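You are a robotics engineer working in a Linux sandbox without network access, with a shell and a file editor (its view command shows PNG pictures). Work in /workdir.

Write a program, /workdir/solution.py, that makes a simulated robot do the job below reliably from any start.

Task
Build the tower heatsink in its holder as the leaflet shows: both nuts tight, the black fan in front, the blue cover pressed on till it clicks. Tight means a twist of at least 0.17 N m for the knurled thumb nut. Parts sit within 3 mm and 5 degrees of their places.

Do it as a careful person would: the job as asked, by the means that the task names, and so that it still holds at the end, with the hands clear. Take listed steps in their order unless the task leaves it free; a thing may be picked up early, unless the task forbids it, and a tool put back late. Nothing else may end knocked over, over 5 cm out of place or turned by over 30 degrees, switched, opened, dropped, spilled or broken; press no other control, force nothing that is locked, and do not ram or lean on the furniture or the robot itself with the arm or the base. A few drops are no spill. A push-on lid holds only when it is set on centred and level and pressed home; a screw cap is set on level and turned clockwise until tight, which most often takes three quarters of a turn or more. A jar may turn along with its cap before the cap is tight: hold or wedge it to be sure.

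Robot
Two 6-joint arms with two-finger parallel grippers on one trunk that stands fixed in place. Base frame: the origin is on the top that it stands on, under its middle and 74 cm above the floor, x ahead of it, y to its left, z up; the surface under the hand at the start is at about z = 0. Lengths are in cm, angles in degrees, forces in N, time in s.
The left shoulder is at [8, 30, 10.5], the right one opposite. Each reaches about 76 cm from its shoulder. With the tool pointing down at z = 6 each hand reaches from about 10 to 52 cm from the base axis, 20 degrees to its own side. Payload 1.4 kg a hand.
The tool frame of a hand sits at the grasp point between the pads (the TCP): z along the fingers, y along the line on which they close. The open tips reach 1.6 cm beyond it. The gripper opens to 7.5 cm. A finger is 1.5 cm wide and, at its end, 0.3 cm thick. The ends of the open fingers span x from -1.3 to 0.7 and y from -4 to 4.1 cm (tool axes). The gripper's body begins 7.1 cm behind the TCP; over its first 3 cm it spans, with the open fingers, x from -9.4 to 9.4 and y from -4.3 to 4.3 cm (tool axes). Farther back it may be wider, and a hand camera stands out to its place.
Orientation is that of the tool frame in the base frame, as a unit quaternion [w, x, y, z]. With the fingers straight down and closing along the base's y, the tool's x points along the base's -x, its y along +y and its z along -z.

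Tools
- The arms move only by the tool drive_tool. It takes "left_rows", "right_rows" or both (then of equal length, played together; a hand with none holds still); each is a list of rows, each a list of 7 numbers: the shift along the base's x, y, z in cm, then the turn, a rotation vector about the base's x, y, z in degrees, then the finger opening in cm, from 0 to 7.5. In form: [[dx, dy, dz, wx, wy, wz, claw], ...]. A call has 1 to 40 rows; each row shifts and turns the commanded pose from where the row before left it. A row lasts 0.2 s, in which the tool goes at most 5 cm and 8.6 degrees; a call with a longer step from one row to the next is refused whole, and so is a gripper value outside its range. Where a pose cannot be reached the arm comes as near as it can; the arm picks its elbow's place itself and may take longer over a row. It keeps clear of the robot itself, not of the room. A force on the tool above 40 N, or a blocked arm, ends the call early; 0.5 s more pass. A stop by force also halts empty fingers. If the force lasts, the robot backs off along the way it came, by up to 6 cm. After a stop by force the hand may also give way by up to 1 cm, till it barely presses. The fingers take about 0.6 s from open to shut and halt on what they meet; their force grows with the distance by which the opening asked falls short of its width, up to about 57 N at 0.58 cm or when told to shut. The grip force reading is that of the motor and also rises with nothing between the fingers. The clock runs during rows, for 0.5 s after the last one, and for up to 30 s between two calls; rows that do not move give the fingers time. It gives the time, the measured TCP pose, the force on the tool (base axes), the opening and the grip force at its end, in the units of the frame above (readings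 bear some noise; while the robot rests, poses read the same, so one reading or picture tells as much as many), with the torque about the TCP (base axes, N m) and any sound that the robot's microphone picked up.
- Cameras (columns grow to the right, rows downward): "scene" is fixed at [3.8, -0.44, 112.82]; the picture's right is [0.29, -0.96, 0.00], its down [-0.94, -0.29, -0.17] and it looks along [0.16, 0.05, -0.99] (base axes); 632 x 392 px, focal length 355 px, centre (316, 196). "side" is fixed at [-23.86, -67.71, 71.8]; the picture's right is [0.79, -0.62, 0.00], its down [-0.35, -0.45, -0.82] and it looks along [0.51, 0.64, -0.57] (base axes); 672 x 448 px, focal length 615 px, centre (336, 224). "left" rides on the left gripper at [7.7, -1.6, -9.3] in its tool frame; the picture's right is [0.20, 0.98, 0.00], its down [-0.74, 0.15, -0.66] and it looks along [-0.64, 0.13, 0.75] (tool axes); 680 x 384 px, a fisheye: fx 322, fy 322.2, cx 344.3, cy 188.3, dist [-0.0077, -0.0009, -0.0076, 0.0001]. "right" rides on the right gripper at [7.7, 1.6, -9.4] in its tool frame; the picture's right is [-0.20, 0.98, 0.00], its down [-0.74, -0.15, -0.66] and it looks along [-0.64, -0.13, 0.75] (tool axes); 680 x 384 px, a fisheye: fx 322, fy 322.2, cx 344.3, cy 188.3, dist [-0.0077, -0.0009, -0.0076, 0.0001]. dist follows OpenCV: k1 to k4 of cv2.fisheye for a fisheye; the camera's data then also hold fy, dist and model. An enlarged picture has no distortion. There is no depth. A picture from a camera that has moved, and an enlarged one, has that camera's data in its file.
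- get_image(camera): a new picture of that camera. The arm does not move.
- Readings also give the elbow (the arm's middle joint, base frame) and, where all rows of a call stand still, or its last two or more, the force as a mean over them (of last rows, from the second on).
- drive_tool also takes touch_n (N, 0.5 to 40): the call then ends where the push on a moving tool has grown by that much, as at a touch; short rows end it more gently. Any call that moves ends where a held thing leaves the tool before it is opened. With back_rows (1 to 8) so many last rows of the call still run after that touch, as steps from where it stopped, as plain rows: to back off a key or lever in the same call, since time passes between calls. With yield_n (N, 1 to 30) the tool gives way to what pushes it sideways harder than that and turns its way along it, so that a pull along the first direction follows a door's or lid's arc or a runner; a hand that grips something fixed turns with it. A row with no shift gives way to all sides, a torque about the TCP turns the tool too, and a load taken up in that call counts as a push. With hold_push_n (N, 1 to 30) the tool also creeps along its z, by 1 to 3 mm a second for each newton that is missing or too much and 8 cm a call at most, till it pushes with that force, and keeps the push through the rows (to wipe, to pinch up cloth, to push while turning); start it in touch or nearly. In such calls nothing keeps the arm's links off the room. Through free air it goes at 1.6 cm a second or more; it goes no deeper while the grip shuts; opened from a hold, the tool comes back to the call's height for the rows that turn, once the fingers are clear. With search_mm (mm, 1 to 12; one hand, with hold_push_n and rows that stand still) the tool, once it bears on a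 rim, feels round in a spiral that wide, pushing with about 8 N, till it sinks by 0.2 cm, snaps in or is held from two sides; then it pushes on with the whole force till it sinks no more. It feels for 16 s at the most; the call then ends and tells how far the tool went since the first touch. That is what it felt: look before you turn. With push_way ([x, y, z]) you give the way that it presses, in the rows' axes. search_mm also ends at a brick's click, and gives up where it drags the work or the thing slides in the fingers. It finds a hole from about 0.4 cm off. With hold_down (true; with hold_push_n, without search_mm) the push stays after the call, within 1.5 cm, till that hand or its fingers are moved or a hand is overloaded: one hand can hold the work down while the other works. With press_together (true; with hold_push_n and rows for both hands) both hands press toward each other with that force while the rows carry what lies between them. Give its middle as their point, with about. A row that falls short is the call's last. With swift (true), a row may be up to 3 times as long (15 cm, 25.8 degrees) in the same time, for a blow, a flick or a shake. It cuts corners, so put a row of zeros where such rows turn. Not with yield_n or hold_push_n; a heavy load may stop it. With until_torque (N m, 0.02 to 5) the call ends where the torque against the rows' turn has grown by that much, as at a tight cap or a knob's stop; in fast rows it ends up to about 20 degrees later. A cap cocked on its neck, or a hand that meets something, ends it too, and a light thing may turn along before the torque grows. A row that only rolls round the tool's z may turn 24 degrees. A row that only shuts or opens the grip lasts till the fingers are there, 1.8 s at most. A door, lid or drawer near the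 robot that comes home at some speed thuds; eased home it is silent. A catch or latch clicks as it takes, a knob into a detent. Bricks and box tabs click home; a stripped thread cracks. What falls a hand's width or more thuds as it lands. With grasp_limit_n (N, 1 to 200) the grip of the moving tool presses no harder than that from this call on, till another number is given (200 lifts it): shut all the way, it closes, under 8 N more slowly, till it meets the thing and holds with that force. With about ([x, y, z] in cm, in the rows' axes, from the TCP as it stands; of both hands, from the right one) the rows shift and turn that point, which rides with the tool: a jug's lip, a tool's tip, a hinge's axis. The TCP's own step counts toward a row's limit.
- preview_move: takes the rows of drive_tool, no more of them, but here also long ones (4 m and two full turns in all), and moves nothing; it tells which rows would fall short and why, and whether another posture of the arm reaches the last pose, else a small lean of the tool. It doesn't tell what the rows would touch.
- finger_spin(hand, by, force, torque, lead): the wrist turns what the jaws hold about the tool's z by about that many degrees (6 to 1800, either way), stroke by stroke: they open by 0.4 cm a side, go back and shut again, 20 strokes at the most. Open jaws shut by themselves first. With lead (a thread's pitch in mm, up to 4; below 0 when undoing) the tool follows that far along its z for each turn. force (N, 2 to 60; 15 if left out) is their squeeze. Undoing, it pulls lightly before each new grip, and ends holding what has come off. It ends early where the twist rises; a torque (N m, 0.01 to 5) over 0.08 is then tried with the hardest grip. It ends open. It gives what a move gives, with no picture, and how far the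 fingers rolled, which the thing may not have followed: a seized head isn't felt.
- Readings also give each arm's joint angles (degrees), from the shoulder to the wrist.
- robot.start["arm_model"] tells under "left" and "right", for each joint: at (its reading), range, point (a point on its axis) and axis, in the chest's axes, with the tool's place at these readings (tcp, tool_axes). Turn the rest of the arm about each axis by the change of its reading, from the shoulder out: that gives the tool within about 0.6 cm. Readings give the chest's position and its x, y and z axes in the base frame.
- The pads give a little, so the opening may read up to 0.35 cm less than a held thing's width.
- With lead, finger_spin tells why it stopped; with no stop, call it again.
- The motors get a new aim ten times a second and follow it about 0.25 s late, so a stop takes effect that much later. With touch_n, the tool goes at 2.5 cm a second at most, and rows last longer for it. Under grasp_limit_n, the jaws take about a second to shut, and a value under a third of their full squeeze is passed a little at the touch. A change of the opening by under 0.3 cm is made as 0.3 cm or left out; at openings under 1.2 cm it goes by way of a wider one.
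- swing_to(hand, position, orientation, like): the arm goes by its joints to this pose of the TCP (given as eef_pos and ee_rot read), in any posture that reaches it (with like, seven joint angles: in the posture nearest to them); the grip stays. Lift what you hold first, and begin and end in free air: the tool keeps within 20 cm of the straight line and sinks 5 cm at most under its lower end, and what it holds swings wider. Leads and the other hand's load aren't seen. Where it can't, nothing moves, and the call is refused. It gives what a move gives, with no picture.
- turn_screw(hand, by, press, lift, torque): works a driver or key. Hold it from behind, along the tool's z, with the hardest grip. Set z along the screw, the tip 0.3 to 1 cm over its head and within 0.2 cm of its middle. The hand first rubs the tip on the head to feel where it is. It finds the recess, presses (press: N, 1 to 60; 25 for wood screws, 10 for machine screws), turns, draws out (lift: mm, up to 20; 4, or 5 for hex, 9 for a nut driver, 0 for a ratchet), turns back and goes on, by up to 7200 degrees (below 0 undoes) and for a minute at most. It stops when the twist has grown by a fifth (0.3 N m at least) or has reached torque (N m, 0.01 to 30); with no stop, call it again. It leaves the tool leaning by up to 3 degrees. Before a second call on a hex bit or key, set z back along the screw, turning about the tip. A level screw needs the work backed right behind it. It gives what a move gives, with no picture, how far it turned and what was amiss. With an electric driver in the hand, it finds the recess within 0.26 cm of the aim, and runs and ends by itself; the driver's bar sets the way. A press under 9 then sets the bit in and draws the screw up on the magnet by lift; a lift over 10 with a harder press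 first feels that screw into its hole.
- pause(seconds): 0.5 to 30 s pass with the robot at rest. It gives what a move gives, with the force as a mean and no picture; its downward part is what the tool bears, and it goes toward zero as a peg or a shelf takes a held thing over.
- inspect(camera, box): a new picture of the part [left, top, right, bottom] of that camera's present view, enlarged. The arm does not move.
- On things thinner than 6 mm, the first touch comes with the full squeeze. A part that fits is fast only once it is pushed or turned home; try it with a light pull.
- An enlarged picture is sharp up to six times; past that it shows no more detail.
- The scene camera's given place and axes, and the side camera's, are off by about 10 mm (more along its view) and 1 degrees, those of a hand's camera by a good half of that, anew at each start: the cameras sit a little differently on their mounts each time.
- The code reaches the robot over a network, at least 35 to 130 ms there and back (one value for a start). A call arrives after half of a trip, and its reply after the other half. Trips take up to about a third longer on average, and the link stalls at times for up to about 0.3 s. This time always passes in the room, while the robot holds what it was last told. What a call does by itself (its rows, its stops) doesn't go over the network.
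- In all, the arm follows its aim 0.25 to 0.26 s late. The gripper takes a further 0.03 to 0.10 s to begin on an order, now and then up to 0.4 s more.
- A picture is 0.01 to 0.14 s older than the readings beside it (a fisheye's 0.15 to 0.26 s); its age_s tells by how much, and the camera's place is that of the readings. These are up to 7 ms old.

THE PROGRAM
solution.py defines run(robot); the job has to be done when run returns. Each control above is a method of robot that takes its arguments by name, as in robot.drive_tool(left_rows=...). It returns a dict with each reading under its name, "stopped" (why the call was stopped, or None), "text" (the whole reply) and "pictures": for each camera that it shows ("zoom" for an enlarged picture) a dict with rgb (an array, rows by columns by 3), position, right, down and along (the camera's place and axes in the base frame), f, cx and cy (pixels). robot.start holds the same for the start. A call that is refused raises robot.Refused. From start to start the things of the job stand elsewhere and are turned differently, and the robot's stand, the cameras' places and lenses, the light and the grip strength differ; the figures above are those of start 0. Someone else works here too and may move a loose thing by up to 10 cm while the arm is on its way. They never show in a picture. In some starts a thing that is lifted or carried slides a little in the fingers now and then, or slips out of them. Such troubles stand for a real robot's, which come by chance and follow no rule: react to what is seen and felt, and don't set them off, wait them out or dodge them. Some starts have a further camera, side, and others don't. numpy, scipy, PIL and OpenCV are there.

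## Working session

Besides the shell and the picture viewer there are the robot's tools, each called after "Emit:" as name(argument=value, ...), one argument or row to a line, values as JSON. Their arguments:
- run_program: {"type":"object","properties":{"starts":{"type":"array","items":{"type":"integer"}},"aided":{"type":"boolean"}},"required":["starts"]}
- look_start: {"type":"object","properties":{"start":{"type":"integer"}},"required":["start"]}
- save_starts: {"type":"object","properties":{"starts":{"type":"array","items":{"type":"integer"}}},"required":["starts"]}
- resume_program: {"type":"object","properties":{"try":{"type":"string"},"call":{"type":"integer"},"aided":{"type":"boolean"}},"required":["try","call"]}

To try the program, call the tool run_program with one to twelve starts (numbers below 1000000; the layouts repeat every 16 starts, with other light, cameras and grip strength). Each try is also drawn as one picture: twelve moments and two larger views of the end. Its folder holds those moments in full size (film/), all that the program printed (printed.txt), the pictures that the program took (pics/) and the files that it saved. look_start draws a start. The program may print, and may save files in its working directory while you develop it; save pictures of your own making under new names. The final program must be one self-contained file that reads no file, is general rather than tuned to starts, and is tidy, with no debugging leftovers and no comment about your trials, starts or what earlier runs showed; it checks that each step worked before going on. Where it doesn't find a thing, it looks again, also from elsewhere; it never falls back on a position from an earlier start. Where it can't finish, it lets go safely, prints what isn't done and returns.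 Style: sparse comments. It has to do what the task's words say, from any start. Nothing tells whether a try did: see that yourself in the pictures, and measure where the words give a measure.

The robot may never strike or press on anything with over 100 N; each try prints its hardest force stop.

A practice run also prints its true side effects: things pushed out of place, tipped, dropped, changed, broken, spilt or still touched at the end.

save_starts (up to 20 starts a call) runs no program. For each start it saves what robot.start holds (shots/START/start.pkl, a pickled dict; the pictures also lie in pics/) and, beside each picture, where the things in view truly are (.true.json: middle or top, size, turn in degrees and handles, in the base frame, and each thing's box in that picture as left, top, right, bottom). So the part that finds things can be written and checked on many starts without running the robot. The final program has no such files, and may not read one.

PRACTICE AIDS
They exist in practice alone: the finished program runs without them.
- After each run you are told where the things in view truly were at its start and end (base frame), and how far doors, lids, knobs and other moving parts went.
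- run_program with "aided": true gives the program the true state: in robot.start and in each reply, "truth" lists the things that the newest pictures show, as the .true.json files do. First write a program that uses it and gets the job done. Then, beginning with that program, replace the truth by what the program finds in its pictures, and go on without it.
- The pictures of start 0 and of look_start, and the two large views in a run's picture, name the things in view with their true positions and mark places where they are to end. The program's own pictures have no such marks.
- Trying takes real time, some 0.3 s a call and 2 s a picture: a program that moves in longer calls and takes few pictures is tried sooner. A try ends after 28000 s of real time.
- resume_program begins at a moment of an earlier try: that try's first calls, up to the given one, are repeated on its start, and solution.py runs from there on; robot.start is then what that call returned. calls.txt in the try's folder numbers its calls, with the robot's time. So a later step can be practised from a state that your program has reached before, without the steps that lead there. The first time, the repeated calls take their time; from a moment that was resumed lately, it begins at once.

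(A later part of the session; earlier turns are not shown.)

```bash
cd /workdir && cat src/f_arm.py
```

```text
# ---------------------------------------------------------------- an arm

class Trouble(Exception):
    """A step can't go on as planned."""


class Dropped(Trouble):
    """The held part has left the fingers."""


class Lost(Exception):
    """There is no use in trying again."""


# How far an arm may be off its readings: joint zeros, sag, foot, tool, and a part that holds only nearby.
ERRORS = np.r_[2, 1.5, 1.5, 3, 3, 3, 0.7, 0.7, 0.7, 2.5, 2.5, 0.15, 0.5, 0.7, 1.5,
               0.1, 0.1, 0.1, 0.15, 0.15, 0.15, 0.06, 0.06, 0.06, 0.15, 0.15, 0.15]
NEARBY = slice(21, 27)
MOUNT = (0.45, 0.45, 0.9, 0.4, 0.4, 0.4)
JITTER = spread((0.03, 0.03, 0.03, 0.1, 0.1, 0.1))
OPEN, ROOM = 7.5, 3.0
FOLDED, SWEEP = np.array([-10, 100, 76]), np.array([1.5, 1.5, 1, 0.6, 0.5, 0.4])


class Arm:
    """Moves a hand in the room's frame, and learns from its camera how the readings differ from the truth."""

    def __init__(self, robot, side, obstacles, stand):
        self.robot, self.side, self.obstacles, self.stand = robot, side, obstacles, stand
        self.chain = Chain(robot.start, side)
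        self.errors, self.doubt = np.zeros(len(ERRORS)), np.diag(ERRORS ** 2)
        self.claw, self.other, self.snapped = OPEN, None, False
        self.held = self.grasp = self.grip = self.first_grip = None
        self.take_in(robot.start)
        self.learnt_at = self.aim = self.q
        self.mount = inv(self.read) @ View(robot.start["pictures"][side]).told

    def take_in(self, reply):
        w, *v = reply[self.side + "_ee_rot"]
        self.read = pose(reply[self.side + "_eef_pos"], Rotation.from_quat([*v, w]).as_rotvec(degrees=True))
        self.q = self.chain.solve(self.read[None], np.array(reply[self.side + "_joint angles"])[JOINTS])[0][0]
        self.opening = reply[self.side + "_opening"]
        self.torque = np.array(reply[self.side + "_ft_torque"])
        self.force = np.array(reply.get(self.side + "_mean force", reply[self.side + "_wrist_force"]))  # dev

    # -------- the model

    def model(self, q):
        """True tool poses for motor angles, their slopes against the errors, and the joints' places."""
        T, points, axes = self.chain.forward(np.add(q, self.errors[:6]))
        n, tcp, R = len(T), T[:, None, :3, 3], T[:, :3, :3]
        joints = np.concatenate([np.radians(np.cross(axes, tcp - points)), axes], 2).swapaxes(1, 2)
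        weight = (np.cross(carry(T, [(-3, 0, -9)]) - points, -Z) * axes).sum(2) / [1, 30, 30, 15, 1, 1]
        foot, tool = np.tile(np.eye(6), (n, 1, 1)), np.zeros((n, 6, 6))
        foot[:, :3, 3:] = np.radians(np.cross(np.eye(3), tcp - points[:, :1])).swapaxes(1, 2)
        tool[:, :3, :3] = tool[:, 3:, 3:] = R
        slopes = np.concatenate([joints, (joints * weight[:, None])[:, :, 1:4], foot, tool,
                                 np.broadcast_to(np.eye(6), (n, 6, 6))], 2)
        return nudge(T, slopes[:, :, 6:] @ self.errors[6:]), slopes, points + self.errors[9:12]

    @property
    def T(self):
        return self.model(self.q)[0][0]

    @property
    def load(self):
        return self.T @ self.grip

    def solve(self, T, seed=None):
        """Motor angles for true poses, and the degrees they keep from their limits (below 0: out of reach)."""
        T = np.reshape(T, (-1, 4, 4))
        q = self.chain.guess(T) if seed is None else np.broadcast_to(seed, (len(T), 6))
        for _ in range(3):
            rest = self.model(q)[1][:, :, 6:] @ self.errors[6:]
            q, reached = self.chain.solve(nudge(T, -rest), q + self.errors[:6])
            q = q - self.errors[:6]
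        return q, np.where(reached, self.chain.room(q), -99)

    # -------- the camera

    def fit_mount(self):
        """Finds where the camera truly sits, from the fingers at two openings."""
        camera, shots = Body(None, self.mount, spread(MOUNT, self.mount)), []
        for opening in (OPEN, 2.5):
            self.jaws(opening)
            view = View(self.robot.get_image(camera=self.side)["pictures"][self.side], camera)
            shots.append(([view], Body(make_fingers(round(self.opening, 2)), np.eye(4))))
        self.jaws(OPEN)
        share = fit_widely(*shots[0], camera, reach=0.5)
        camera.expect(camera.T, camera.rest + spread((0.05, 0.05, 0.05, 0.1, 0.1, 0.1)))
        fit(*shots[1][:1], [shots[1][1]], 0.15)
        if min(share, agreement(*shots[1])) < 0.55:
            return False
        self.mount = camera.T
        return True

    def camera(self):
        fade = np.exp(-norm(self.q - self.learnt_at) / 40)
        self.learnt_at = self.q
        self.errors[NEARBY] *= fade
        self.doubt[NEARBY] *= fade
        self.doubt[:, NEARBY] *= fade
        self.doubt[NEARBY, NEARBY] += np.diag(ERRORS[NEARBY] ** 2) * (1 - fade ** 2)
        (T,), (slopes,), _ = self.model(self.q)
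        A = lever(T[:3, :3] @ self.mount[:3, 3])
        self.slopes = A @ slopes
        return Body(None, T @ self.mount, self.slopes @ self.doubt @ self.slopes.T + A @ JITTER @ A.T)

    def learn(self, camera):
        gain = self.doubt @ self.slopes.T @ np.linalg.inv(camera.doubt)
        self.errors += gain @ gap(camera.T, camera.prior)
        self.doubt -= gain @ (camera.doubt - camera.rest) @ gain.T

    def look(self):
        view = View(self.robot.get_image(camera=self.side)["pictures"][self.side])
        view.camera, view.screens = self.camera(), [(make_fingers(round(self.opening, 1)), inv(self.mount))]
        return [view]

    def zoom(self, views, points):
        """Adds an enlarged view of the points."""
        wide = views[0]
        u = np.clip(wide.project(points), 0, wide.size)
        half = np.clip(np.ptp(u, axis=0).max() / 2 + 12, 70, wide.size[1] / 2)
        middle = np.clip((u.min(0) + u.max(0)) / 2, half, wide.size - half)
        box = [int(v) for v in (*(middle - half), *(middle + half))]
        views.append(View(self.robot.inspect(camera=self.side, box=box)["pictures"]["zoom"], wide.camera))
        views[-1].screens = wide.screens

    # -------- keeping clear

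    def balls(self, q, opening=None):
        T, _, points = self.model(q)
        balls = hand_balls(round(self.opening if opening is None else opening, 1), round(self.mount[1, 3], 1))
        if self.held:
            balls = np.vstack([balls, carry(self.grip, self.held.shape.skin) @ np.eye(3, 4)])
        links = [points[:, k] + share * (points[:, k + 1] - points[:, k])
                 for k, shares in ((3, (1,)), (2, (1, 0.75, 0.5, 0.25)), (1, (1, 0.75, 0.5))) for share in shares]
        radii = np.r_[balls[:, 3], 4.5, 4.5, 5, 6, 6, 5, 5, 5]
        return np.concatenate([carry(T, balls[:, :3]), np.stack(links, 1)], 1), radii

    def outline(self):
        (T,), _, (points,) = self.model(self.q)
        shape = Shape(2.0)
        for a, b in itertools.pairwise([*points[1:4], points[5], *carry(T, [(-3, 0, -10), (11, 0, -11)])]):
            shape.rod(a, b, 3.5)
        shape.rod(*carry(T, [(-4, 0, -12), (-2, 0, -1)]), 6)
        along = unit(points[3] - points[2])
        shape.rod(points[2] - 4 * along, points[2] + 9 * along, 6)
        return shape.done()

    def clearance(self, q, opening=None, spare=(), other=True):
        """For each posture, the distance of the arm and its load from all else, up to 3 cm."""
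        P, radii = self.balls(q, opening)
        gaps = [norm(P[:, :-8] - P[:, k, None]) - radii[:-8] - radii[k] for k in (-3, -2, -1)]
        P, radii = P[:, :-2], radii[:-2]
        gaps += [body.gaps(P, radii) for body in self.obstacles() if body is not self.held and body not in spare]
        if other:
            (centres,), sizes = self.other.balls(self.other.q)
            keep = (sizes > 0) | (np.arange(len(sizes)) % 6 == 0)
            gaps += [norm(P - centre) - radii - size - 1 for centre, size in zip(centres[keep], sizes[keep])
                     if norm(P[:, 0] - centre).min() < 25 or size > 4]
        return np.minimum(np.min([g.min(1) for g in gaps], 0), 3)

    def allows(self, q, opening):
        """Asks the robot whether it would go to a posture; it refuses those that come too near to itself."""
        row = [*gap(self.chain.forward(q)[0][0], self.read).round(3).tolist(), float(opening)]
        return "no clear posture" not in self.robot.preview_move(**{self.side + "_rows": [row]})["text"]

    def between(self, a, b, pace):
        """Postures from a to b, at most pace cm and twice as many degrees apart."""
        steps = np.diff(self.chain.forward(np.linspace(a, b, 9))[0], axis=0)
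        length = max(norm(steps[:, :3, 3]).max(), np.degrees(norm(steps[:, :3, :3]).max()) / 2)
        return np.linspace(a, b, int(8 * length / pace) + 2)[1:]

    def way_out(self, q):
        """A posture near q that has more room, on a way that is no tighter than q itself."""
        T, start = self.model(q)[0][0], self.clearance(q)[0]
        if start > 1.8:
            return q
        ways = unit([-T[:3, 2], *(way for way in lattice((-1, 1), (-1, 1), (0, 2), 3) if way.any())])
        far, room = self.solve([pose(9 * way) @ T for way in ways], q)
        postures = np.linspace(q, np.where(room[:, None] > -99, far, q), 19, axis=1)
        clear = self.clearance(postures.reshape(-1, 6)).reshape(len(ways), -1)
        clear = np.minimum(clear, self.chain.room(postures) + start)
        dip = np.minimum(np.minimum.accumulate(clear, 1) - min(start, 1.0), 0)
        merit = np.minimum(clear, 2.3) + 6 * dip - 0.03 * np.arange(19)
        return postures.reshape(-1, 6)[merit.argmax()]

    def route(self, start, goal, margin=2.2):
        """Postures on a free way between two others; near its ends the way may be as tight as they are."""
        places, slack = self.model([start, goal])[0], self.clearance([start, goal])

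        def blocked(q):
            away = np.stack([gap(self.model(q)[0], T) for T in places], 1)
            need = 0.75 * slack - 0.1 + 0.1 * margin * (norm(away[..., :3]) + norm(away[..., 3:]) / 6)
            return (self.clearance(q) < np.minimum(need.min(1), margin)).any()

        def free(a, b):
            q = self.between(a, b, 1.2)
            return not any(blocked(q[k::4]) for k in range(min(len(q), 4)))

        def fold(q, share=1.0):
            return q + share * np.r_[0, FOLDED - q[1:4], 0, 0]

        def nearest(tree, q):
            return min(tree, key=lambda path: norm((path[-1] - q) * SWEEP))

        def straighten(path):
            k = next(k for k in range(len(path) - 1, 0, -1) if k == 1 or free(path[0], path[k]))
            return [path[k]] + (straighten(path[k:]) if k + 1 < len(path) else [])

        if free(start, goal):
            return [goal]
        for stop in (fold(q, k) for k in (0.1, 0.2, 0.4, 0.7) for q in ((start + goal) / 2, start, goal)):
            if free(stop, goal) and free(start, stop):
                return [stop, goal]
        trees, chance = ([[start]], [[goal]]), np.random.default_rng(0)
        for k, order in itertools.product(range(100), SIDES):
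            here, there = trees[::order]
            target = fold(here[0][0], chance.random()) + chance.normal(size=6) * 20
            path = nearest(here, target)
            aside = path[-1] + unit(target - path[-1]) * chance.uniform(5, 20) * (k > 0)
            for stop in (aside, fold(aside, 0.3), fold(aside)):
                if self.chain.room(stop) < min(ROOM, self.chain.room(path[-1])) or not free(path[-1], stop):
                    break
                path, rest = [*path, stop], nearest(there, stop)
                here.append(path)
                if free(stop, rest[-1]):
                    note('rrt', k, margin)
                    return straighten((path + rest[::-1])[::order])
        if margin > 0.7:
            return self.route(start, goal, margin / 1.8)
        raise Trouble(f"the {self.side} arm finds no free way")

    # -------- moving

    def drive(self, steps, claws=None, **options):
        """Plays steps of the commanded pose; tells why they were stopped, if they were."""
        parts = np.maximum(norm(steps[:, :3]) / 4.9, norm(steps[:, 3:]) / 8.5).astype(int) + 1
        rows = np.c_[steps / parts[:, None], np.broadcast_to(self.claw if claws is None else claws, len(steps))]
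        rows = np.repeat(rows, parts, 0).tolist()
        for k in range(0, len(rows), 40):
            reply = self.robot.drive_tool(**{self.side + "_rows": rows[k:k + 40]}, **options)
            self.claw = rows[k:k + 40][-1][6]
            self.snapped |= "snap" in str(reply.get("heard"))
            self.take_in(reply)
            if self.held and self.opening < max(self.grasp.width - 1, 0.12):
                self.aim = self.q
                raise Dropped(f"the {self.held.name} slipped out of the fingers")
            if reply["stopped"] or "out of reach" in reply["text"]:
                return reply["stopped"] or "out of reach"
        return None

    def follow(self, q, claws=None, **options):
        T = self.chain.forward(np.vstack([self.aim, q, q[-1], q[-1]]))[0]
        claws = None if claws is None else np.r_[claws, claws[-1], claws[-1]]
        stopped = self.drive(gap(T[1:], T[:-1]).round(6), claws, **options)
        self.aim = self.q if stopped else q[-1]
        return stopped

    def travel(self, stops):
        """Moves through postures, the slower the tighter it is."""
        q = np.vstack([self.between(a, b, 0.5) for a, b in zip([self.aim, *stops], stops)])
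        clear = minimum_filter1d(self.clearance(q), 7)
        clock = np.cumsum(0.5 / np.clip(1.3 * clear, 0.6, 2.5 if self.held else 3.8))
        ticks = np.linspace(0, clock[-1], int(clock[-1]) + 2)[1:]
        if self.follow(np.transpose([np.interp(ticks, clock, angles) for angles in q.T])):
            raise Trouble(f"the {self.side} arm met something on its way")
        if abs(self.aim - self.q).max() > 3:
            self.jaws(self.claw)

    def swing(self, goal):
        direct = self.between(self.q, goal, 0.5)
        if len(direct) < 30 and self.clearance(direct).min() > min(*self.clearance([self.q, goal]), 1.5) - 0.1:
            return self.travel([goal])
        leave, enter = self.way_out(self.q), self.way_out(goal)
        stops = [leave, *self.route(leave, enter)]
        if self.clearance(goal)[0] > 1.0:
            return self.travel([*stops, goal])
        self.travel(stops)
        self.settle(self.model(enter)[0][0], 0.2, 2)
        return self.travel([goal])

    def go(self, T, within=0.15):
        (q,), (room,) = self.solve(T)
        if room < -1:
            raise Trouble(f"the {self.side} arm can't reach its goal")
        note('goal', self.clearance(q, spare=[self.stand], other=False)[0])
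        if self.clearance(q, spare=[self.stand], other=False)[0] < -0.6:
            raise Trouble(f"the {self.side} arm has no room at its goal")
        self.swing(q)
        self.settle(T, within)
        if norm(gap(T, self.T)[:3]) > within + 0.7:
            self.aim = self.q
            self.line(raised(self.T @ pose(-Z), 2))
            raise Trouble(f"the {self.side} arm is held up")

    def line(self, T, pace=1.0, **options):
        now = self.model(self.aim)[0][0]
        way = gap(T, now)
        count = int(max(norm(way[:3]), norm(way[3:]) / 3) / pace) + 1
        q, room = self.solve(nudge(now, np.linspace(0, way, count + 1)[1:]), self.q)
        if room.min() < -5:
            raise Trouble(f"the {self.side} arm can't reach its goal")
        return self.follow(q, **options)

    def settle(self, T, within=0.1, tries=5):
        """The arm comes to rest a little off its aim, by chance, so small misses are mended only in part."""
        if norm(gap(T, self.model(self.aim)[0][0])) > 0.03:
            self.line(T)
        before = np.inf
        for _ in range(tries):
            miss = gap(T, self.T) * [1, 1, 0.6, 0.12, 0.12, 0.12]
            size = max(norm(miss[:3]), norm(miss[3:]))
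            if size < within or size > max(0.8 * before, 0.22):
                return
            before = size
            self.aim = self.aim + np.clip(2.5 * size, 0.4, 0.9) * (self.q - self.aim)
            self.line(T)

    def alight(self, T, within=0.1):
        """Brings the load to T from above; the joints' friction then stays as it is on the way further down."""
        before = np.inf
        for k in range(4):
            if k:
                self.aim = self.aim + 0.7 * (self.q - self.aim)
            self.line(raised(T, 0.5) @ inv(self.grip), 0.3)
            self.line(T @ inv(self.grip), 0.2)
            size = norm(gap(T, self.load)[:3] * [1, 1, 0.6])
            if size < within or size > max(0.8 * before, 0.22):
                return
            before = size

    def jaws(self, opening, **options):
        self.drive(np.zeros((2, 6)), opening, **options)
```

```bash
cd /workdir && cat src/h_bench.py; cat src/e_chain.py
```

```text
# ---------------------------------------------------------------- the bench and what stands on it

PARKED = np.r_[-90.0, FOLDED, 90, 0]
BENCH = (6, -70), (74, 58)
# Spans in x, from the holder, and in z.
BACK_WALL, SHELF = ((34.5, 60), (0, 90)), ((19, 60), (39, 90))
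LOOSE = ("cover", "base", "nut", "pack", "bar", "black fan", "white fan")
SURE = 0.1
SEEN_FROM_AFAR, LEANING = spread((0.6, 0.6, 0, 0, 0, 2)), spread((0.5, 0.5, 0.7, 9, 9, 4))


def make_robot_stand(margin):
    s = Shape(2.0)
    s.rod((0, 0, 0), (0, 0, 3.3), 4.1 + 0.4 * margin)
    s.rod((0, 0, 3), (0, 0, 8), 3.8)
    s.rod((0, 0, 5), (-16, 0, 58), 2.6)
    for side in SIDES:
        s.box((2.3, 8.6 + 0.3 * margin), (side * (22.1 - 0.7 * margin), side * 40), (0, 1.2))
        s.rod((6, side * 30, 0), (6, side * 30, 13 + margin), 4.5 + margin)
    return s.done()


class Bench:
    """Knows where things are, and finds them again."""

    def __init__(self, robot):
        self.robot = robot
        self.top = Body(make_block((-60, 90), (-90, 90), (-9, -0.5)), np.eye(4))
        self.things, self.built, self.walls = [], [], [self.top]
        self.stand = Body(make_robot_stand(3), np.eye(4))
        self.arms = self.left, self.right = [Arm(robot, side, self.obstacles, self.stand) for side in ("left", "right")]
        self.left.other, self.right.other = self.right, self.left
        self.scene_fix, self.table = np.eye(4), None

    def obstacles(self):
        return [*self.things, *self.built, *self.walls, self.stand]

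    def screen_off(self, view, arms):
        """Marks what the robot itself hides in a view."""
        own = [(make_robot_stand(0), self.stand.T), *((arm.outline(), np.eye(4)) for arm in arms)]
        view.screens = view.screens + [(shape, inv(view.camera.T) @ T) for shape, T in own]
        return view

    def named(self, name):
        return [b for b in self.things if b.name == name]

    def add(self, name, body, doubt=SEEN_FROM_AFAR):
        body.name, body.kind, body.tried = name, getattr(body, "kind", KINDS[name]), []
        body.expect(body.T, doubt)
        self.things.append(body)
        return body

    def park(self, arm):
        """Tells whether the arm had to move."""
        out = norm(arm.q - PARKED) > 10
        if out:
            arm.swing(PARKED)
        return out

    def overview(self, low=BENCH[0], high=BENCH[1]):
        wide = View(self.robot.get_image(camera="scene")["pictures"]["scene"])
        views = [wide]
        for x, y in tiles(low, high, 45):
            middle = carry(inv(self.scene_fix), (x, y, 0))
            half = np.minimum(wide.pixels(middle) * 26 * wide.size / wide.size[1], wide.size / 2)
            u = np.clip(wide.project(middle), half, wide.size - half)
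            box = [int(v) for v in (*(u - half), *(u + half))]
            views.append(View(self.robot.inspect(camera="scene", box=box)["pictures"]["zoom"]))
        view = from_above(views, np.subtract(low, 6), np.add(high, 6))
        view.camera.expect(self.scene_fix @ view.told)
        return self.screen_off(view, self.arms)

    def stand_back(self):
        for arm in self.arms:
            arm.line(tool_at(arm.T[:3, 3] + [-1, 0, 8], yaw_of(arm.T @ tool_at((0, 0, 0))), 22), 2)
            folded = np.r_[arm.q[0], PARKED[1:]]
            if arm.follow(np.vstack([arm.between(arm.aim, folded, 3.8), arm.between(folded, PARKED, 3.8)])):
                raise Trouble(f"the {arm.side} arm can't get out of the view")

    def find_fixtures(self, view):
        """Tells whether the holder, the leaflet behind it and the rack are in sight; cartons may stand to the sides."""
        self.table, self.things = table_hue(view), []
        for holder in search(view, [KINDS["holder"]], *BENCH, self.table):
            self.add("holder", holder, ON_TABLE)
            for name, low, high in (("leaflet", (8, -25), (35, 25)), ("carton", (-5, 35), (24, 64)),
                                    ("carton", (-5, -64), (24, -35))):
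                for body in sweep(view, KINDS[name], holder.T[:2, 3] + low, holder.T[:2, 3] + high, self.table):
                    self.add(name, body, ON_TABLE)
        racks = search(view, [KINDS["rack"]], *BENCH, self.table, self.things, 3)
        for rack in racks:
            pipes = carry(rack.T, lattice((-RACK_PITCH, RACK_PITCH), (-1.5, 1.5), RACK_PLATE + 2 * PIPE_R, 3))
            rack.score += view.sample(paint(view, "copper", self.table), view.project(pipes)).mean()
        if racks:
            self.add("rack", max(racks, key=lambda b: b.score), ON_TABLE)
        return all(self.named(name) for name in ("holder", "leaflet", "rack"))

    def survey(self):
        view = next(filter(self.find_fixtures, (self.overview() for _ in range(3))), None)
        if not view:
            raise Lost("the holder, the leaflet or the rack isn't in sight")
        for name in LOOSE:
            kind = KINDS[name]
            for body in search(view, [kind], *BENCH, self.table, self.things, kind.count):
                if body.score > kind.least + SURE:
                    self.add(name, body, ON_TABLE)
        note('survey', *['%s %.2f' % (b.name, b.score) for b in self.things])
        view.camera.expect(view.told, spread((0.3, 0.3, 2, 0.7, 0.7, 0.1)))
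        fit([view], self.things, 0.5)
        self.scene_fix = view.camera.T @ inv(view.told)
        for body in self.things:
            body.expect(body.T, SEEN_FROM_AFAR)
        (self.holder,) = self.named("holder")
        self.holder.expect(self.holder.T)
        self.things.remove(self.holder)
        self.built.append(self.holder)
        for x, z in (BACK_WALL, SHELF):
            self.walls.append(Body(make_block(x, (-90, 90), z), flat(self.holder.T[0, 3], 0)))
        for rack in self.named("rack"):
            for x in (-RACK_PITCH, 0, RACK_PITCH):
                self.add("pipe", Body(SHAPES["pipe"], rack.T @ pose((x, 0, RACK_PLATE))))

    def viewpoints(self, arm, target, distance, yaws, pitches, lowest=15):
        """Tool poses from which the arm's camera looks at a point, with their postures and how free these are."""
        bearing = np.degrees(np.arctan2(*(target - arm.chain.points[0])[1::-1]))
        T = np.array([tool_at(target, bearing + yaw, pitch) for yaw in yaws for pitch in pitches])
        T = T @ pose(-arm.mount[:3, 3] - distance * arm.mount[:3, 2])
        T[:, 2, 3] = np.maximum(T[:, 2, 3], lowest)
        q, room = arm.solve(T)
        free = np.minimum(arm.clearance(q), room / 2)
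        return T[free > 2.5], q[free > 2.5]

    def calibrate(self, arm):
        """Teaches an arm its errors from views of the holder that differ as much as they can."""
        mounted, good, target = arm.fit_mount(), 0, carry(self.holder.T, (0, 0, 1))
        yaws, pitches = range(-60, 61, 15), range(-15, 40, 10)
        q = np.vstack([self.viewpoints(arm, target, far, yaws, pitches)[1] for far in (22, 30)])
        apart = np.full(len(q), np.inf)
        for k in range(min(len(q), 10)):
            goal = q[apart.argmax() if k else norm(q - q.mean(0)).argmin()]
            apart = np.minimum(apart, norm(q - goal))
            arm.swing(goal)
            mounted = mounted or arm.fit_mount()
            good += mounted and self.fix(arm, arm.look()) > 0.3
            if good == 5:
                return
        if good < 3:
            raise Trouble(f"the {arm.side} camera doesn't make out the holder")

    def fix(self, arm, views):
        """Places a hand's camera by the holder and what is built in it; returns the agreement."""
        camera = views[0].camera
        A = lever(self.holder.T[:3, 3] - camera.T[:3, 3])[:3]
        blur = np.sqrt(np.trace(A @ camera.doubt @ A.T))
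        if blur > 0.45:
            found = hunt(views[0], KINDS["holder"], self.holder.T, 2 * blur + 1, self.table)
            if not found:
                snap('nofix', views, self.built)
                return 0.0
            camera.T = self.holder.T @ inv(found[0].T) @ camera.T
            fit(views, self.built, 1.0, self.things)
        fit(views, self.built, 0.3, self.things)
        share = agreement(views, self.holder, self.built + self.things)
        note('fix', arm.side, blur, share, gap(camera.T, camera.prior))
        snap('fix', views, self.built)
        if share > 0.3:
            arm.learn(camera)
            self.stand.T = pose([*self.right.errors[9:11], 0])
        return share

    def find(self, name):
        """Looks for one more thing of a kind: from above, then all over the bench with the hands' cameras."""
        kind, known = KINDS[name], self.things + self.built
        beneath = [b for b in known if b.name not in ("leaflet", "carton")
                   and not any({KINDS[b.name].colour, kind.colour} <= colours for colours in ALIKE)]

        def views():
            yield self.overview(), *BENCH
            if any([self.park(arm) for arm in self.arms]):
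                yield self.overview(), *BENCH
            for arm, rows in ((self.right, (-35, -15)), (self.left, (25, 5))):
                for point in [np.array([x, y, 0]) for y in rows for x in (52, 33, 14)]:
                    q = self.viewpoints(arm, point, 30, range(-45, 46, 15), range(-20, 41, 10))[1]
                    if len(q):
                        self.park(arm.other)
                        arm.swing(q[norm(q - q.mean(0)).argmin()])
                        yield self.screen_off(arm.look()[0], [arm.other]), point[:2] - 16, point[:2] + 16

        doubted = []
        for k, (view, low, high) in enumerate(views()):
            passed = len(doubted)
            for _ in range(3):
                found = search(view, RESTS[name], low, high, self.table, known + doubted[passed:], 1, beneath)
                note('find', name, *[(b.score, b.T[:2, 3]) for b in found])
                if not found:
                    break
                self.examine(self.add(name, found[0]))
                if found[0].score > kind.least + 2 * SURE:
                    return found[0]
                doubted.append(self.things.pop())
            if k and any(b.score > kind.least + SURE for b in doubted):
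                break
        if not any(b.score > kind.least - SURE for b in doubted):
            raise Lost(f"the {name} is nowhere to be seen")
        return self.add(name, max(doubted, key=lambda b: b.score))

    def find_again(self, body):
        self.things.remove(body)
        found = self.find(body.name)
        self.things[self.things.index(found)] = body
        vars(body).update(vars(found), tried=body.tried)

    def around(self, body, reach=22):
        return [b for b in self.things + self.built if b is not body and norm(b.T[:3, 3] - body.T[:3, 3]) < reach]

    def examine(self, body):
        """Looks closely, from two sides, at how a part lies that may have fallen over or may lean on something."""
        middle, others, views, enlarged, found = body.middle(), self.around(body), [], [], []
        for far in (22, 30, 38):
            arm, T, q = max(((a, *self.viewpoints(a, middle, far, range(-90, 91, 15), range(-30, far + 9, 10)))
                             for a in self.arms), key=lambda v: len(v[1]))
            if len(q) > 1:
                break
        else:
            return
        eyes = (T @ arm.mount)[:, :3, 3]
        first = eyes[:, 2].argmax()
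        self.park(arm.other)
        for k in (first, abs(norm(eyes - eyes[first]) - 16).argmin()):
            arm.swing(q[k])
            shots = arm.look()
            arm.zoom(shots, body.corners())
            views, enlarged = views + shots[:1], enlarged + shots[1:]
        views[0].camera.doubt = None
        floor = carry(body.T, body.shape.corners)[:, 2].min()
        radius = 1.5 + 0.2 * norm(body.shape.high - body.shape.low)
        for kind in RESTS[body.name]:
            T = flat(*middle[:2], floor if floor < 1 else 0) @ kind.rest
            for best in hunt(views[0], kind, T, radius, self.table, None, others)[:2]:
                for yaw in range(0, kind.period, 90) or (0,):
                    guess = copy.copy(best)
                    guess.expect(swivelled(best.T, best.middle(), yaw * Z), kind.doubt)
                    found += [self.try_out(views, guess, others)]
        found.sort(key=lambda b: -b.score)
        for guess in {*found[:2], *{b.kind: b for b in found[::-1]}.values()}:
            guess = copy.copy(guess)
            A = lever(guess.T[:3, 3] - guess.middle())
            guess.expect(guess.T, A @ LEANING @ A.T)
            found += [self.try_out(views, guess, others, widely=True)]
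        note('examine', body.name, *['%d:%.2f' % (RESTS[body.name].index(b.kind), b.score) for b in sorted(found, key=lambda b: -b.score)[:8]])
        body.score = max((b.score for b in found), default=0)

        def fine(guess):
            for view in views:
                view.camera.T = view.camera.prior
            fit(views + enlarged, [guess], 0.3, others)
            note('fine', RESTS[body.name].index(guess.kind), guess.score, agreement(enlarged, guess, others), turn_of(guess.T))
            return guess.score + agreement(enlarged, guess, others)

        if body.score > 0.35:
            best = max((b for b in found if b.score > body.score - 0.1), key=fine)
            body.kind = best.kind
            body.expect(best.T, SEEN_FROM_AFAR)
            note('chosen', RESTS[body.name].index(best.kind), turn_of(best.T), truly(self, body))
        snap('examine', views + enlarged, [body], others)

    def try_out(self, views, guess, others, widely=False):
        for view in views:
            view.camera.T = view.camera.prior
        if widely:
            fit_widely(views, guess, guess, others, 0.5)
        else:
            fit(views, [guess], 0.5, others)
        guess.score = rating(views, guess, self.table, others) - 0.04 * widely
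        return guess

    def study(self, arm, body):
        """Measures a loose thing from where the hand stands; tells whether it is there."""
        views, kind, others = arm.look(), body.kind, self.around(body)
        turns = len(kind.yaws) > 1
        found = hunt(views[0], kind, body.T, 1.6, self.table, (-8, 0, 8) if turns else None, others)[:1]
        score = found[0].score if found else 0
        if kind.count and score < 0.7:
            found = [b for b in hunt(views[0], kind, body.T, 11, self.table, None, others)
                     if b.score > max(score + 0.05, 0.5) and not any(overlap(b, c) for c in others)] or found
        note('study', body.name, score, *[x for b in found for x in (b.score, gap(b.T, body.T))])
        coloured = found and found[0].score > 0.42
        if coloured and norm(gap(found[0].T, body.T) * [1, 1, 1, 0, 0, 0.2]) > 2:
            body.expect(found[0].T, kind.doubt)
        elif not turns:
            body.expect(body.T, kind.doubt / 25)
        if coloured:
            body.T = found[0].T
        fit(views, [body], 0.3, others)
        # In glare the colour may be missing, but then the lines have to agree all the better.
        if not coloured and agreement(views, body, others) < 0.6:
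            body.T = body.prior
            snap('lost', views, [body], others)
            return False
        snap('study', views, [body], others)
        arm.learn(views[0].camera)
        seen = arm.T @ arm.mount @ inv(views[0].camera.T) @ body.T
        body.expect(nudge(body.prior, gap(seen, body.prior) * [1, 1, 0, 0, 0, 1]), SEEN_FROM_AFAR)
        return True
# ---------------------------------------------------------------- kinematics

JOINTS = [0, 1, 3, 4, 5, 6]


def spin(axis, angles):
    K = np.cross(np.eye(3), axis)
    a = np.radians(angles)[:, None, None]
    return np.eye(3) + np.sin(a) * K + (1 - np.cos(a)) * K @ K


class Chain:
    """An arm's geometry; every method takes rows of six joint angles or a stack of poses."""

    def __init__(self, start, side):
        model, chest = start["arm_model"][side], np.array(start["chest position"])
        self.at, self.range, points, axes = (np.array(model[k])[JOINTS] for k in ("at", "range", "point", "axis"))
        self.points, self.axes = points + chest, unit(axes)
        self.tool = pose(model["tcp"] + chest, turn_of(np.array(model["tool_axes"]).T))

    def forward(self, q):
        """The tool's poses, and each joint's point and axis."""
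        q = np.atleast_2d(q)
        R, t = np.tile(np.eye(3), (len(q), 1, 1)), np.zeros((len(q), 3))
        points, axes = [], []
        for point, axis, angles in zip(self.points, self.axes, (q - self.at).T):
            points.append(R @ point + t)
            axes.append(R @ axis)
            R = R @ spin(axis, angles)
            t = points[-1] - R @ point
        T = np.tile(np.eye(4), (len(q), 1, 1))
        T[:, :3, :3], T[:, :3, 3] = R, t
        return T @ self.tool, np.stack(points, 1), np.stack(axes, 1)

    def guess(self, T):
        wrist = T @ inv(self.tool) @ np.r_[self.points[5], 1]
        start, out = self.points[5] - self.points[0], wrist[:, :3] - self.points[0]
        swing = np.degrees(np.arctan2(out[:, 1], out[:, 0]) - np.arctan2(start[1], start[0]))
        q = np.tile([0, 35, 75, 60, 90, 0.0], (len(T), 1))
        q[:, 0] = self.at[0] + swing * self.axes[0, 2]
        now, _, axes = self.forward(q)
        a, b = now[:, :3, 1], T[:, :3, 1]
        q[:, 5] = np.degrees(np.arctan2((np.cross(a, b) * axes[:, 5]).sum(1), (a * b).sum(1)))
        return q

    def solve(self, T, seed):
        """Joint angles for the poses, and whether they reach them."""
        q = np.broadcast_to(seed, (len(T), 6)).copy()
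        busy = np.arange(len(T))
        for _ in range(25):
            now, points, axes = self.forward(q[busy])
            miss = gap(T[busy], now) * np.repeat([1, np.radians(20)], 3)
            J = np.concatenate([np.cross(axes, now[:, None, :3, 3] - points), 20 * axes], 2)
            step = np.degrees(np.linalg.solve(J @ J.swapaxes(1, 2) + 0.2 * np.eye(6), J @ miss[..., None])[..., 0])
            q[busy] += step * np.minimum(1, 20 / (abs(step).max(1, keepdims=True) + 1e-9))
            busy = busy[norm(miss) > 0.01]
            if not len(busy):
                break
        return q, ~np.isin(np.arange(len(T)), busy)

    def room(self, q):
        return np.minimum(q - self.range[:, 0], self.range[:, 1] - q).min(-1)
```

```bash
cd /workdir && ls runs | tail -12; grep -n "relay\|TROUBLE\|GAVE\|slipped\|SLID\|refus" runs/062_start56/log.txt | tail -40; tail -30 runs/062_start56/calls.txt | cut -c1-250
```

```text
059_start1
059_start49
059_start51
059_start6
060_start6
061_start49
062_start54
062_start55
062_start56
062_start57
062_start58
062_start59
56:116 SLID
82:164 relay bar left 1.05 0 [15.36  0.55  0.  ] [  -0.   -0. -150.] True 0 20
343:590 relay white fan right 0.49 0 [22.18  0.55  0.  ] [  0.   0. 120.] False -90 35
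356:601 TROUBLE the white fan slipped out of the fingers
357:603 slipped at [ 34.26 -37.64  12.  ]
367:624 relay white fan right 0.11 1 [ 11.53 -11.04   5.28] [-132.84  -28.95  -83.24] False 90 -15
377:639 TROUBLE the right arm met something on its way
379:640 TROUBLE the right arm met something on its way
381:641 TROUBLE the right arm met something on its way
383:642 TROUBLE the right arm met something on its way
385:643 TROUBLE the right arm met something on its way
387:644 TROUBLE the right arm met something on its way
389:645 TROUBLE the right arm met something on its way
390:645 GAVE UP the right arm met something on its way
617 1302.0 s preview_move
618 1302.1 s preview_move
619 1302.2 s preview_move
620 1302.3 s preview_move
621 1302.5 s preview_move
622 1302.6 s preview_move
623 1302.7 s preview_move
624 1302.8 s preview_move
625 1315.8 s drive_tool
626 1316.9 s drive_tool
627 1317.0 s get_image
628 1319.1 s drive_tool
629 1321.7 s drive_tool
630 1321.8 s get_image
631 1323.3 s drive_tool
632 1325.5 s drive_tool
633 1326.8 s drive_tool
634 1328.8 s drive_tool
635 1328.9 s get_image
636 1367.5 s drive_tool
637 1373.7 s drive_tool
638 1375.0 s drive_tool
639 1376.8 s drive_tool
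640 1377.6 s drive_tool
641 1378.5 s drive_tool
642 1379.3 s drive_tool
643 1380.2 s drive_tool
644 1381.0 s drive_tool
645 1381.9 s drive_tool
646 1382.7 s drive_tool
```

```bash
cd /workdir && sed -n 340,392p runs/062_start56/log.txt | cut -c1-220; grep -n "^63[6-9]\|^64" runs/062_start56/moves.txt | cut -c1-420 | head -20
```

```text
586 lower [-0.02  0.04 -0.04  0.1  -0.41  0.01] [2.18 1.02 7.58]
590 seated pack 0.69 0.69 [ 0.02  0.02 -0.06  0.13 -0.18  0.03] 
590 CHECKPOINT step11 t=1247 real=1444 cpu=103 rss=350
590 relay white fan right 0.49 0 [22.18  0.55  0.  ] [  0.   0. 120.] False -90 35
590 goal 3.00
590 rrt 1 2.20
593 study white fan 0.73 0.73 [-0.08 -0.46  0.   -0.   -0.   -0.25]
593 goal 1.34
595 study white fan 0.75 0.75 [-0.03  0.19 -0.   -0.   -0.    0.29]
597 grasp miss [ 0.07 -0.04 -0.07 -0.12  0.05  0.11]
598 width 2.42 2.51
600 grip white fan 0.66 [-0.07 -0.01  0.   -0.42  0.22 -0.09] 0.68 [-0.08  0.01 -0.   -0.65  0.15 -0.25]
600 goal 3.00
600 rrt 0 2.20
601 HEARD thud
601 STOP stopped in row 10 (right hand): the held thing left the tool; the commanded pose is now the measured one
601 TROUBLE the white fan slipped out of the fingers
603 slipped at [ 34.26 -37.64  12.  ]
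610 find white fan (np.float64(0.7887284451933861), array([ 51.05, -40.62]))
616 examine white fan 2:0.77 2:0.77 2:0.77 2:0.77 2:0.73 2:0.73 2:0.66 2:0.66
616 fine 2 0.77 0.59 [ 16.05  88.96 -16.05]
616 fine 2 0.77 0.59 [ 16.05  88.96 -16.05]
616 fine 2 0.77 0.55 [-116.14   20.96  116.14]
616 fine 2 0.77 0.55 [-116.14   20.96  116.14]
616 fine 2 0.73 0.60 [ 15.9   89.03 -16.26]
616 fine 2 0.73 0.60 [ 15.9   89.03 -16.26]
616 chosen 2 [ 16.05  88.96 -16.05] 
624 relay white fan right 0.11 1 [ 11.53 -11.04   5.28] [-132.84  -28.95  -83.24] False 90 -15
624 goal 3.00
627 study white fan 0.71 0.71 [-0.25  0.   -0.   -0.    0.    0.03]
627 goal 0.70
630 study white fan 0.73 0.73 [-0.03  0.05 -0.   -0.    0.    0.35]
632 grasp miss [-0.05 -0.06  0.08  0.05 -0.09 -0.27]
633 width 2.62 2.51
635 grip white fan 0.19 [ 0.07  0.05  0.02 -0.07 -0.49  0.35] 0.27 [-0.33  0.21 -0.13  0.02 -4.04  0.5 ]
635 goal 3.00
635 rrt 61 0.68
639 TROUBLE the right arm met something on its way
639 goal 3.00
640 TROUBLE the right arm met something on its way
640 goal 3.00
641 TROUBLE the right arm met something on its way
641 goal 3.00
642 TROUBLE the right arm met something on its way
642 goal 3.00
643 TROUBLE the right arm met something on its way
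643 goal 3.00
644 TROUBLE the right arm met something on its way
644 goal 3.00
645 TROUBLE the right arm met something on its way
645 GAVE UP the right arm met something on its way
645 goal 3.00
64:64 drive t127 l n5 d[-0.   -0.01 -0.5  -0.    0.   -0.  ] c0.00  -> p[ 36.3  -10.67   4.45] F[ 2.14 -2.37 -1.14] M[ 0.01  0.   -0.01] o5.14 g58  
877:636 drive t1368 r n40 d[-33.1   28.67  10.08 -24.2    5.04 141.3 ] c0.00  -> p[10.4  -9.11 16.92] F[-0.3 -0.6 -0.9] M[ 0.01  0.05 -0.02] o2.52 g58  
878:637 drive t1374 r n28 d[ -6.13  -2.07  -6.14 -25.35 -52.16  45.18] c0.00  -> p[  4.24 -11.43  10.56] F[ 0.2  -0.31 -0.73] M[-0.02  0.04  0.03] o2.52 g58  
879:638 drive t1375 r n3 d[ 0.06  0.05  0.16 -0.12 -0.57  0.41] c0.00  -> p[  4.31 -11.38  10.7 ] F[ 0.28 -0.15 -0.54] M[0.02 0.04 0.  ] o2.52 g58  
880:639 drive t1377 r n14 d[ 6.37  1.55 -3.48  0.44 -0.76 -0.26] c0.00  -> p[  7.33 -10.53   8.76] F[-1.6  0.1 -0.9] M[-0.02  0.07 -0.02] o2.52 g58  ["right hand out of reach, approached as far as the arm can: row 6 (row 6: the arm would meet the robot's body; short by 0.6 cm and 0.0 degrees)"]
883:640 drive t1378 r n9 d[ 3.38  0.74 -1.39  0.6  -1.34 -0.32] c0.00  -> p[  7.33 -10.53   8.76] F[-1.1  0.2 -1.6] M[-0.04  0.02 -0.01] o2.50 g58  ["right hand out of reach, approached as far as the arm can: row 1 (row 1: the arm would meet the robot's body; short by 0.5 cm and 0.0 degrees)"]
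886:641 drive t1378 r n9 d[ 3.38  0.74 -1.39  0.6  -1.34 -0.32] c0.00  -> p[  7.33 -10.53   8.76] F[-1.   0.1 -1.4] M[ 0.01  0.05 -0.03] o2.50 g58  ["right hand out of reach, approached as far as the arm can: row 1 (row 1: the arm would meet the robot's body; short by 0.5 cm and 0.0 degrees)"]
889:642 drive t1379 r n9 d[ 3.38  0.74 -1.39  0.6  -1.34 -0.32] c0.00  -> p[  7.33 -10.53   8.77] F[-0.9  0.6 -0.6] M[ 0.    0.05 -0.01] o2.50 g58  ["right hand out of reach, approached as far as the arm can: row 1 (row 1: the arm would meet the robot's body; short by 0.5 cm and 0.0 degrees)"]
892:643 drive t1380 r n9 d[ 3.38  0.74 -1.4   0.6  -1.34 -0.32] c0.00  -> p[  7.34 -10.54   8.77] F[-1.7 -0.9 -0.2] M[-0.04  0.06 -0.02] o2.50 g57  ["right hand out of reach, approached as far as the arm can: row 1 (row 1: the arm would meet the robot's body; short by 0.6 cm and 0.0 degrees)"]
895:644 drive t1381 r n9 d[ 3.37  0.75 -1.4   0.6  -1.34 -0.32] c0.00  -> p[  7.34 -10.54   8.77] F[-0.4  0.2 -1.2] M[ 0.01  0.09 -0.01] o2.50 g58  ["right hand out of reach, approached as far as the arm can: row 1 (row 1: the arm would meet the robot's body; short by 0.6 cm and 0.0 degrees)"]
898:645 drive t1382 r n9 d[ 3.37  0.75 -1.4   0.6  -1.34 -0.32] c0.00  -> p[  7.34 -10.54   8.77] F[-0.7  0.7 -1.1] M[-0.02  0.06 -0.02] o2.50 g58  ["right hand out of reach, approached as far as the arm can: row 1 (row 1: the arm would meet the robot's body; short by 0.6 cm and 0.0 degrees)"]
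902:646 drive t1383 r n9 d[ 3.37  0.75 -1.4   0.6  -1.34 -0.32] c0.00  -> p[  7.34 -10.54   8.77] F[-1.4  0.6 -1.2] M[-0.01  0.04 -0.04] o2.50 g58  ["right hand out of reach, approached as far as the arm can: row 1 (row 1: the arm would meet the robot's body; short by 0.5 cm and 0.0 degrees)"]
```

```bash
cd /workdir && cat sum.sh; cat dd.sh; cat build.sh; cat final.py; ls dev; cat d10.py
```

```text
#!/bin/sh
# sum.sh RUNNO : one block per start
cd /workdir; for r in runs/$1_*; do echo "== $r $(cat $r/printed.txt | tail -3 | cut -c1-150) | $(grep CHECKPOINT $r/log.txt | grep step | sed 's/.*t=\([0-9]*\).*/\1/' | tr '\n' ' ')"; grep -E "^[0-9]+ +(TROUBLE|STOP|HEARD|SLID|slipped|find|GAVE${2:+|$2})" $r/log.txt | sed 's/np.float64//g; s/array//g; s/\(\.[0-9][0-9]\)[0-9]*/\1/g; s/  */ /g; s/\b0\./\./g; s/stopped in row [0-9]* //; s/: the force on the tool passed its limit at//; s/(the readings.*//' | cut -c1-70 | tr '\n' ';' | cut -c1-${W:-900}; echo; done
#!/bin/sh
# dd.sh A B : two dry runs in parallel
cd /workdir; export OMP_NUM_THREADS=1 OPENBLAS_NUM_THREADS=1
python3 dry.py "$1" > /tmp/a.txt 2>&1 & python3 dry.py "$2" > /tmp/b.txt 2>&1; wait; cat /tmp/a.txt /tmp/b.txt | sed 's/Not done.*//; s/The heatsink is built./ok/' | awk '/^==/{printf "\n%s",$0;next} /^   cpu/{printf "%s",$0;next} {printf "\n%s",$0}'
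#!/bin/sh
cd /workdir; cat src/[a-y]_*.py dev/draw.py dev/base.py "$@" > solution.py; python3 -m py_compile solution.py
import re,glob,py_compile
out=[]
for f in sorted(glob.glob('/workdir/src/[a-y]_*.py')):
    for l in open(f).read().splitlines():
        if re.match(r'\s*(note|snap|keep)\(',l) or l.endswith('# dev'): continue
        out.append(l)
s='\n'.join(out)+'\n'
s=re.sub(r'\n+(# -{20,})',r'\n\n\n\1',s)
open('/workdir/solution.py','w').write(s); py_compile.compile('/workdir/solution.py',doraise=True)
print(len(out),'lines; longest',max(map(len,out)))
for i,l in enumerate(s.splitlines()):
    if len(l)>120: print(i+1,len(l))
base.py
draw.py
drop.py
park.py
probe.py
r.py
t.py
t2.py
t3.py
t4.py
t5.py
exec(open('/workdir/dry.py').read().split('if __name__')[0])
import sys,traceback
def fall(k,name,i):
    OUT.clear(); j=Dry(Rob()); rng=j.rng=np.random.default_rng(k); j.H,j.parts,j.leaf=layout(k%16); j.prepare(); t=time.time()
    b=j.named(name)[0]; kind=RESTS[name][i]; p0=b.T[:2,3].copy()
    for _ in range(500):
        p=p0+(j.H-p0)*rng.random()+rng.normal(size=2)*5
        b.expect(flat(*p,0,rng.uniform(0,360))@kind.rest); b.kind=kind
        if min(c.gaps(carry(b.T,b.shape.skin)[None],np.zeros(len(b.shape.skin))).min() for c in j.obstacles() if c not in(b,j.top))>1: break
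    arm=j.left if name in('base','pipe') else j.right; j.doing=name
    gs=BUILDING.get(name) or leaning((0,0,.38),0,(0,),2*NUT_R,3.4,2.2*Z)
    at='%s %d at %s'%(name,i,p)
    try: j.fetch(b,arm,gs); res='ok'
    except (Trouble,Lost) as e: res='FAIL %s'%e
    print(k,at,res,'cpu %.0f'%(time.time()-t),[' '.join(o.split()[2:5]) if o.startswith('relay') else o for o in OUT if not o.startswith('rrt')],flush=True)
if __name__=='__main__':
  for name,i,ks in eval(sys.argv[1]):
    for k in ks: fall(k,name,i)
```

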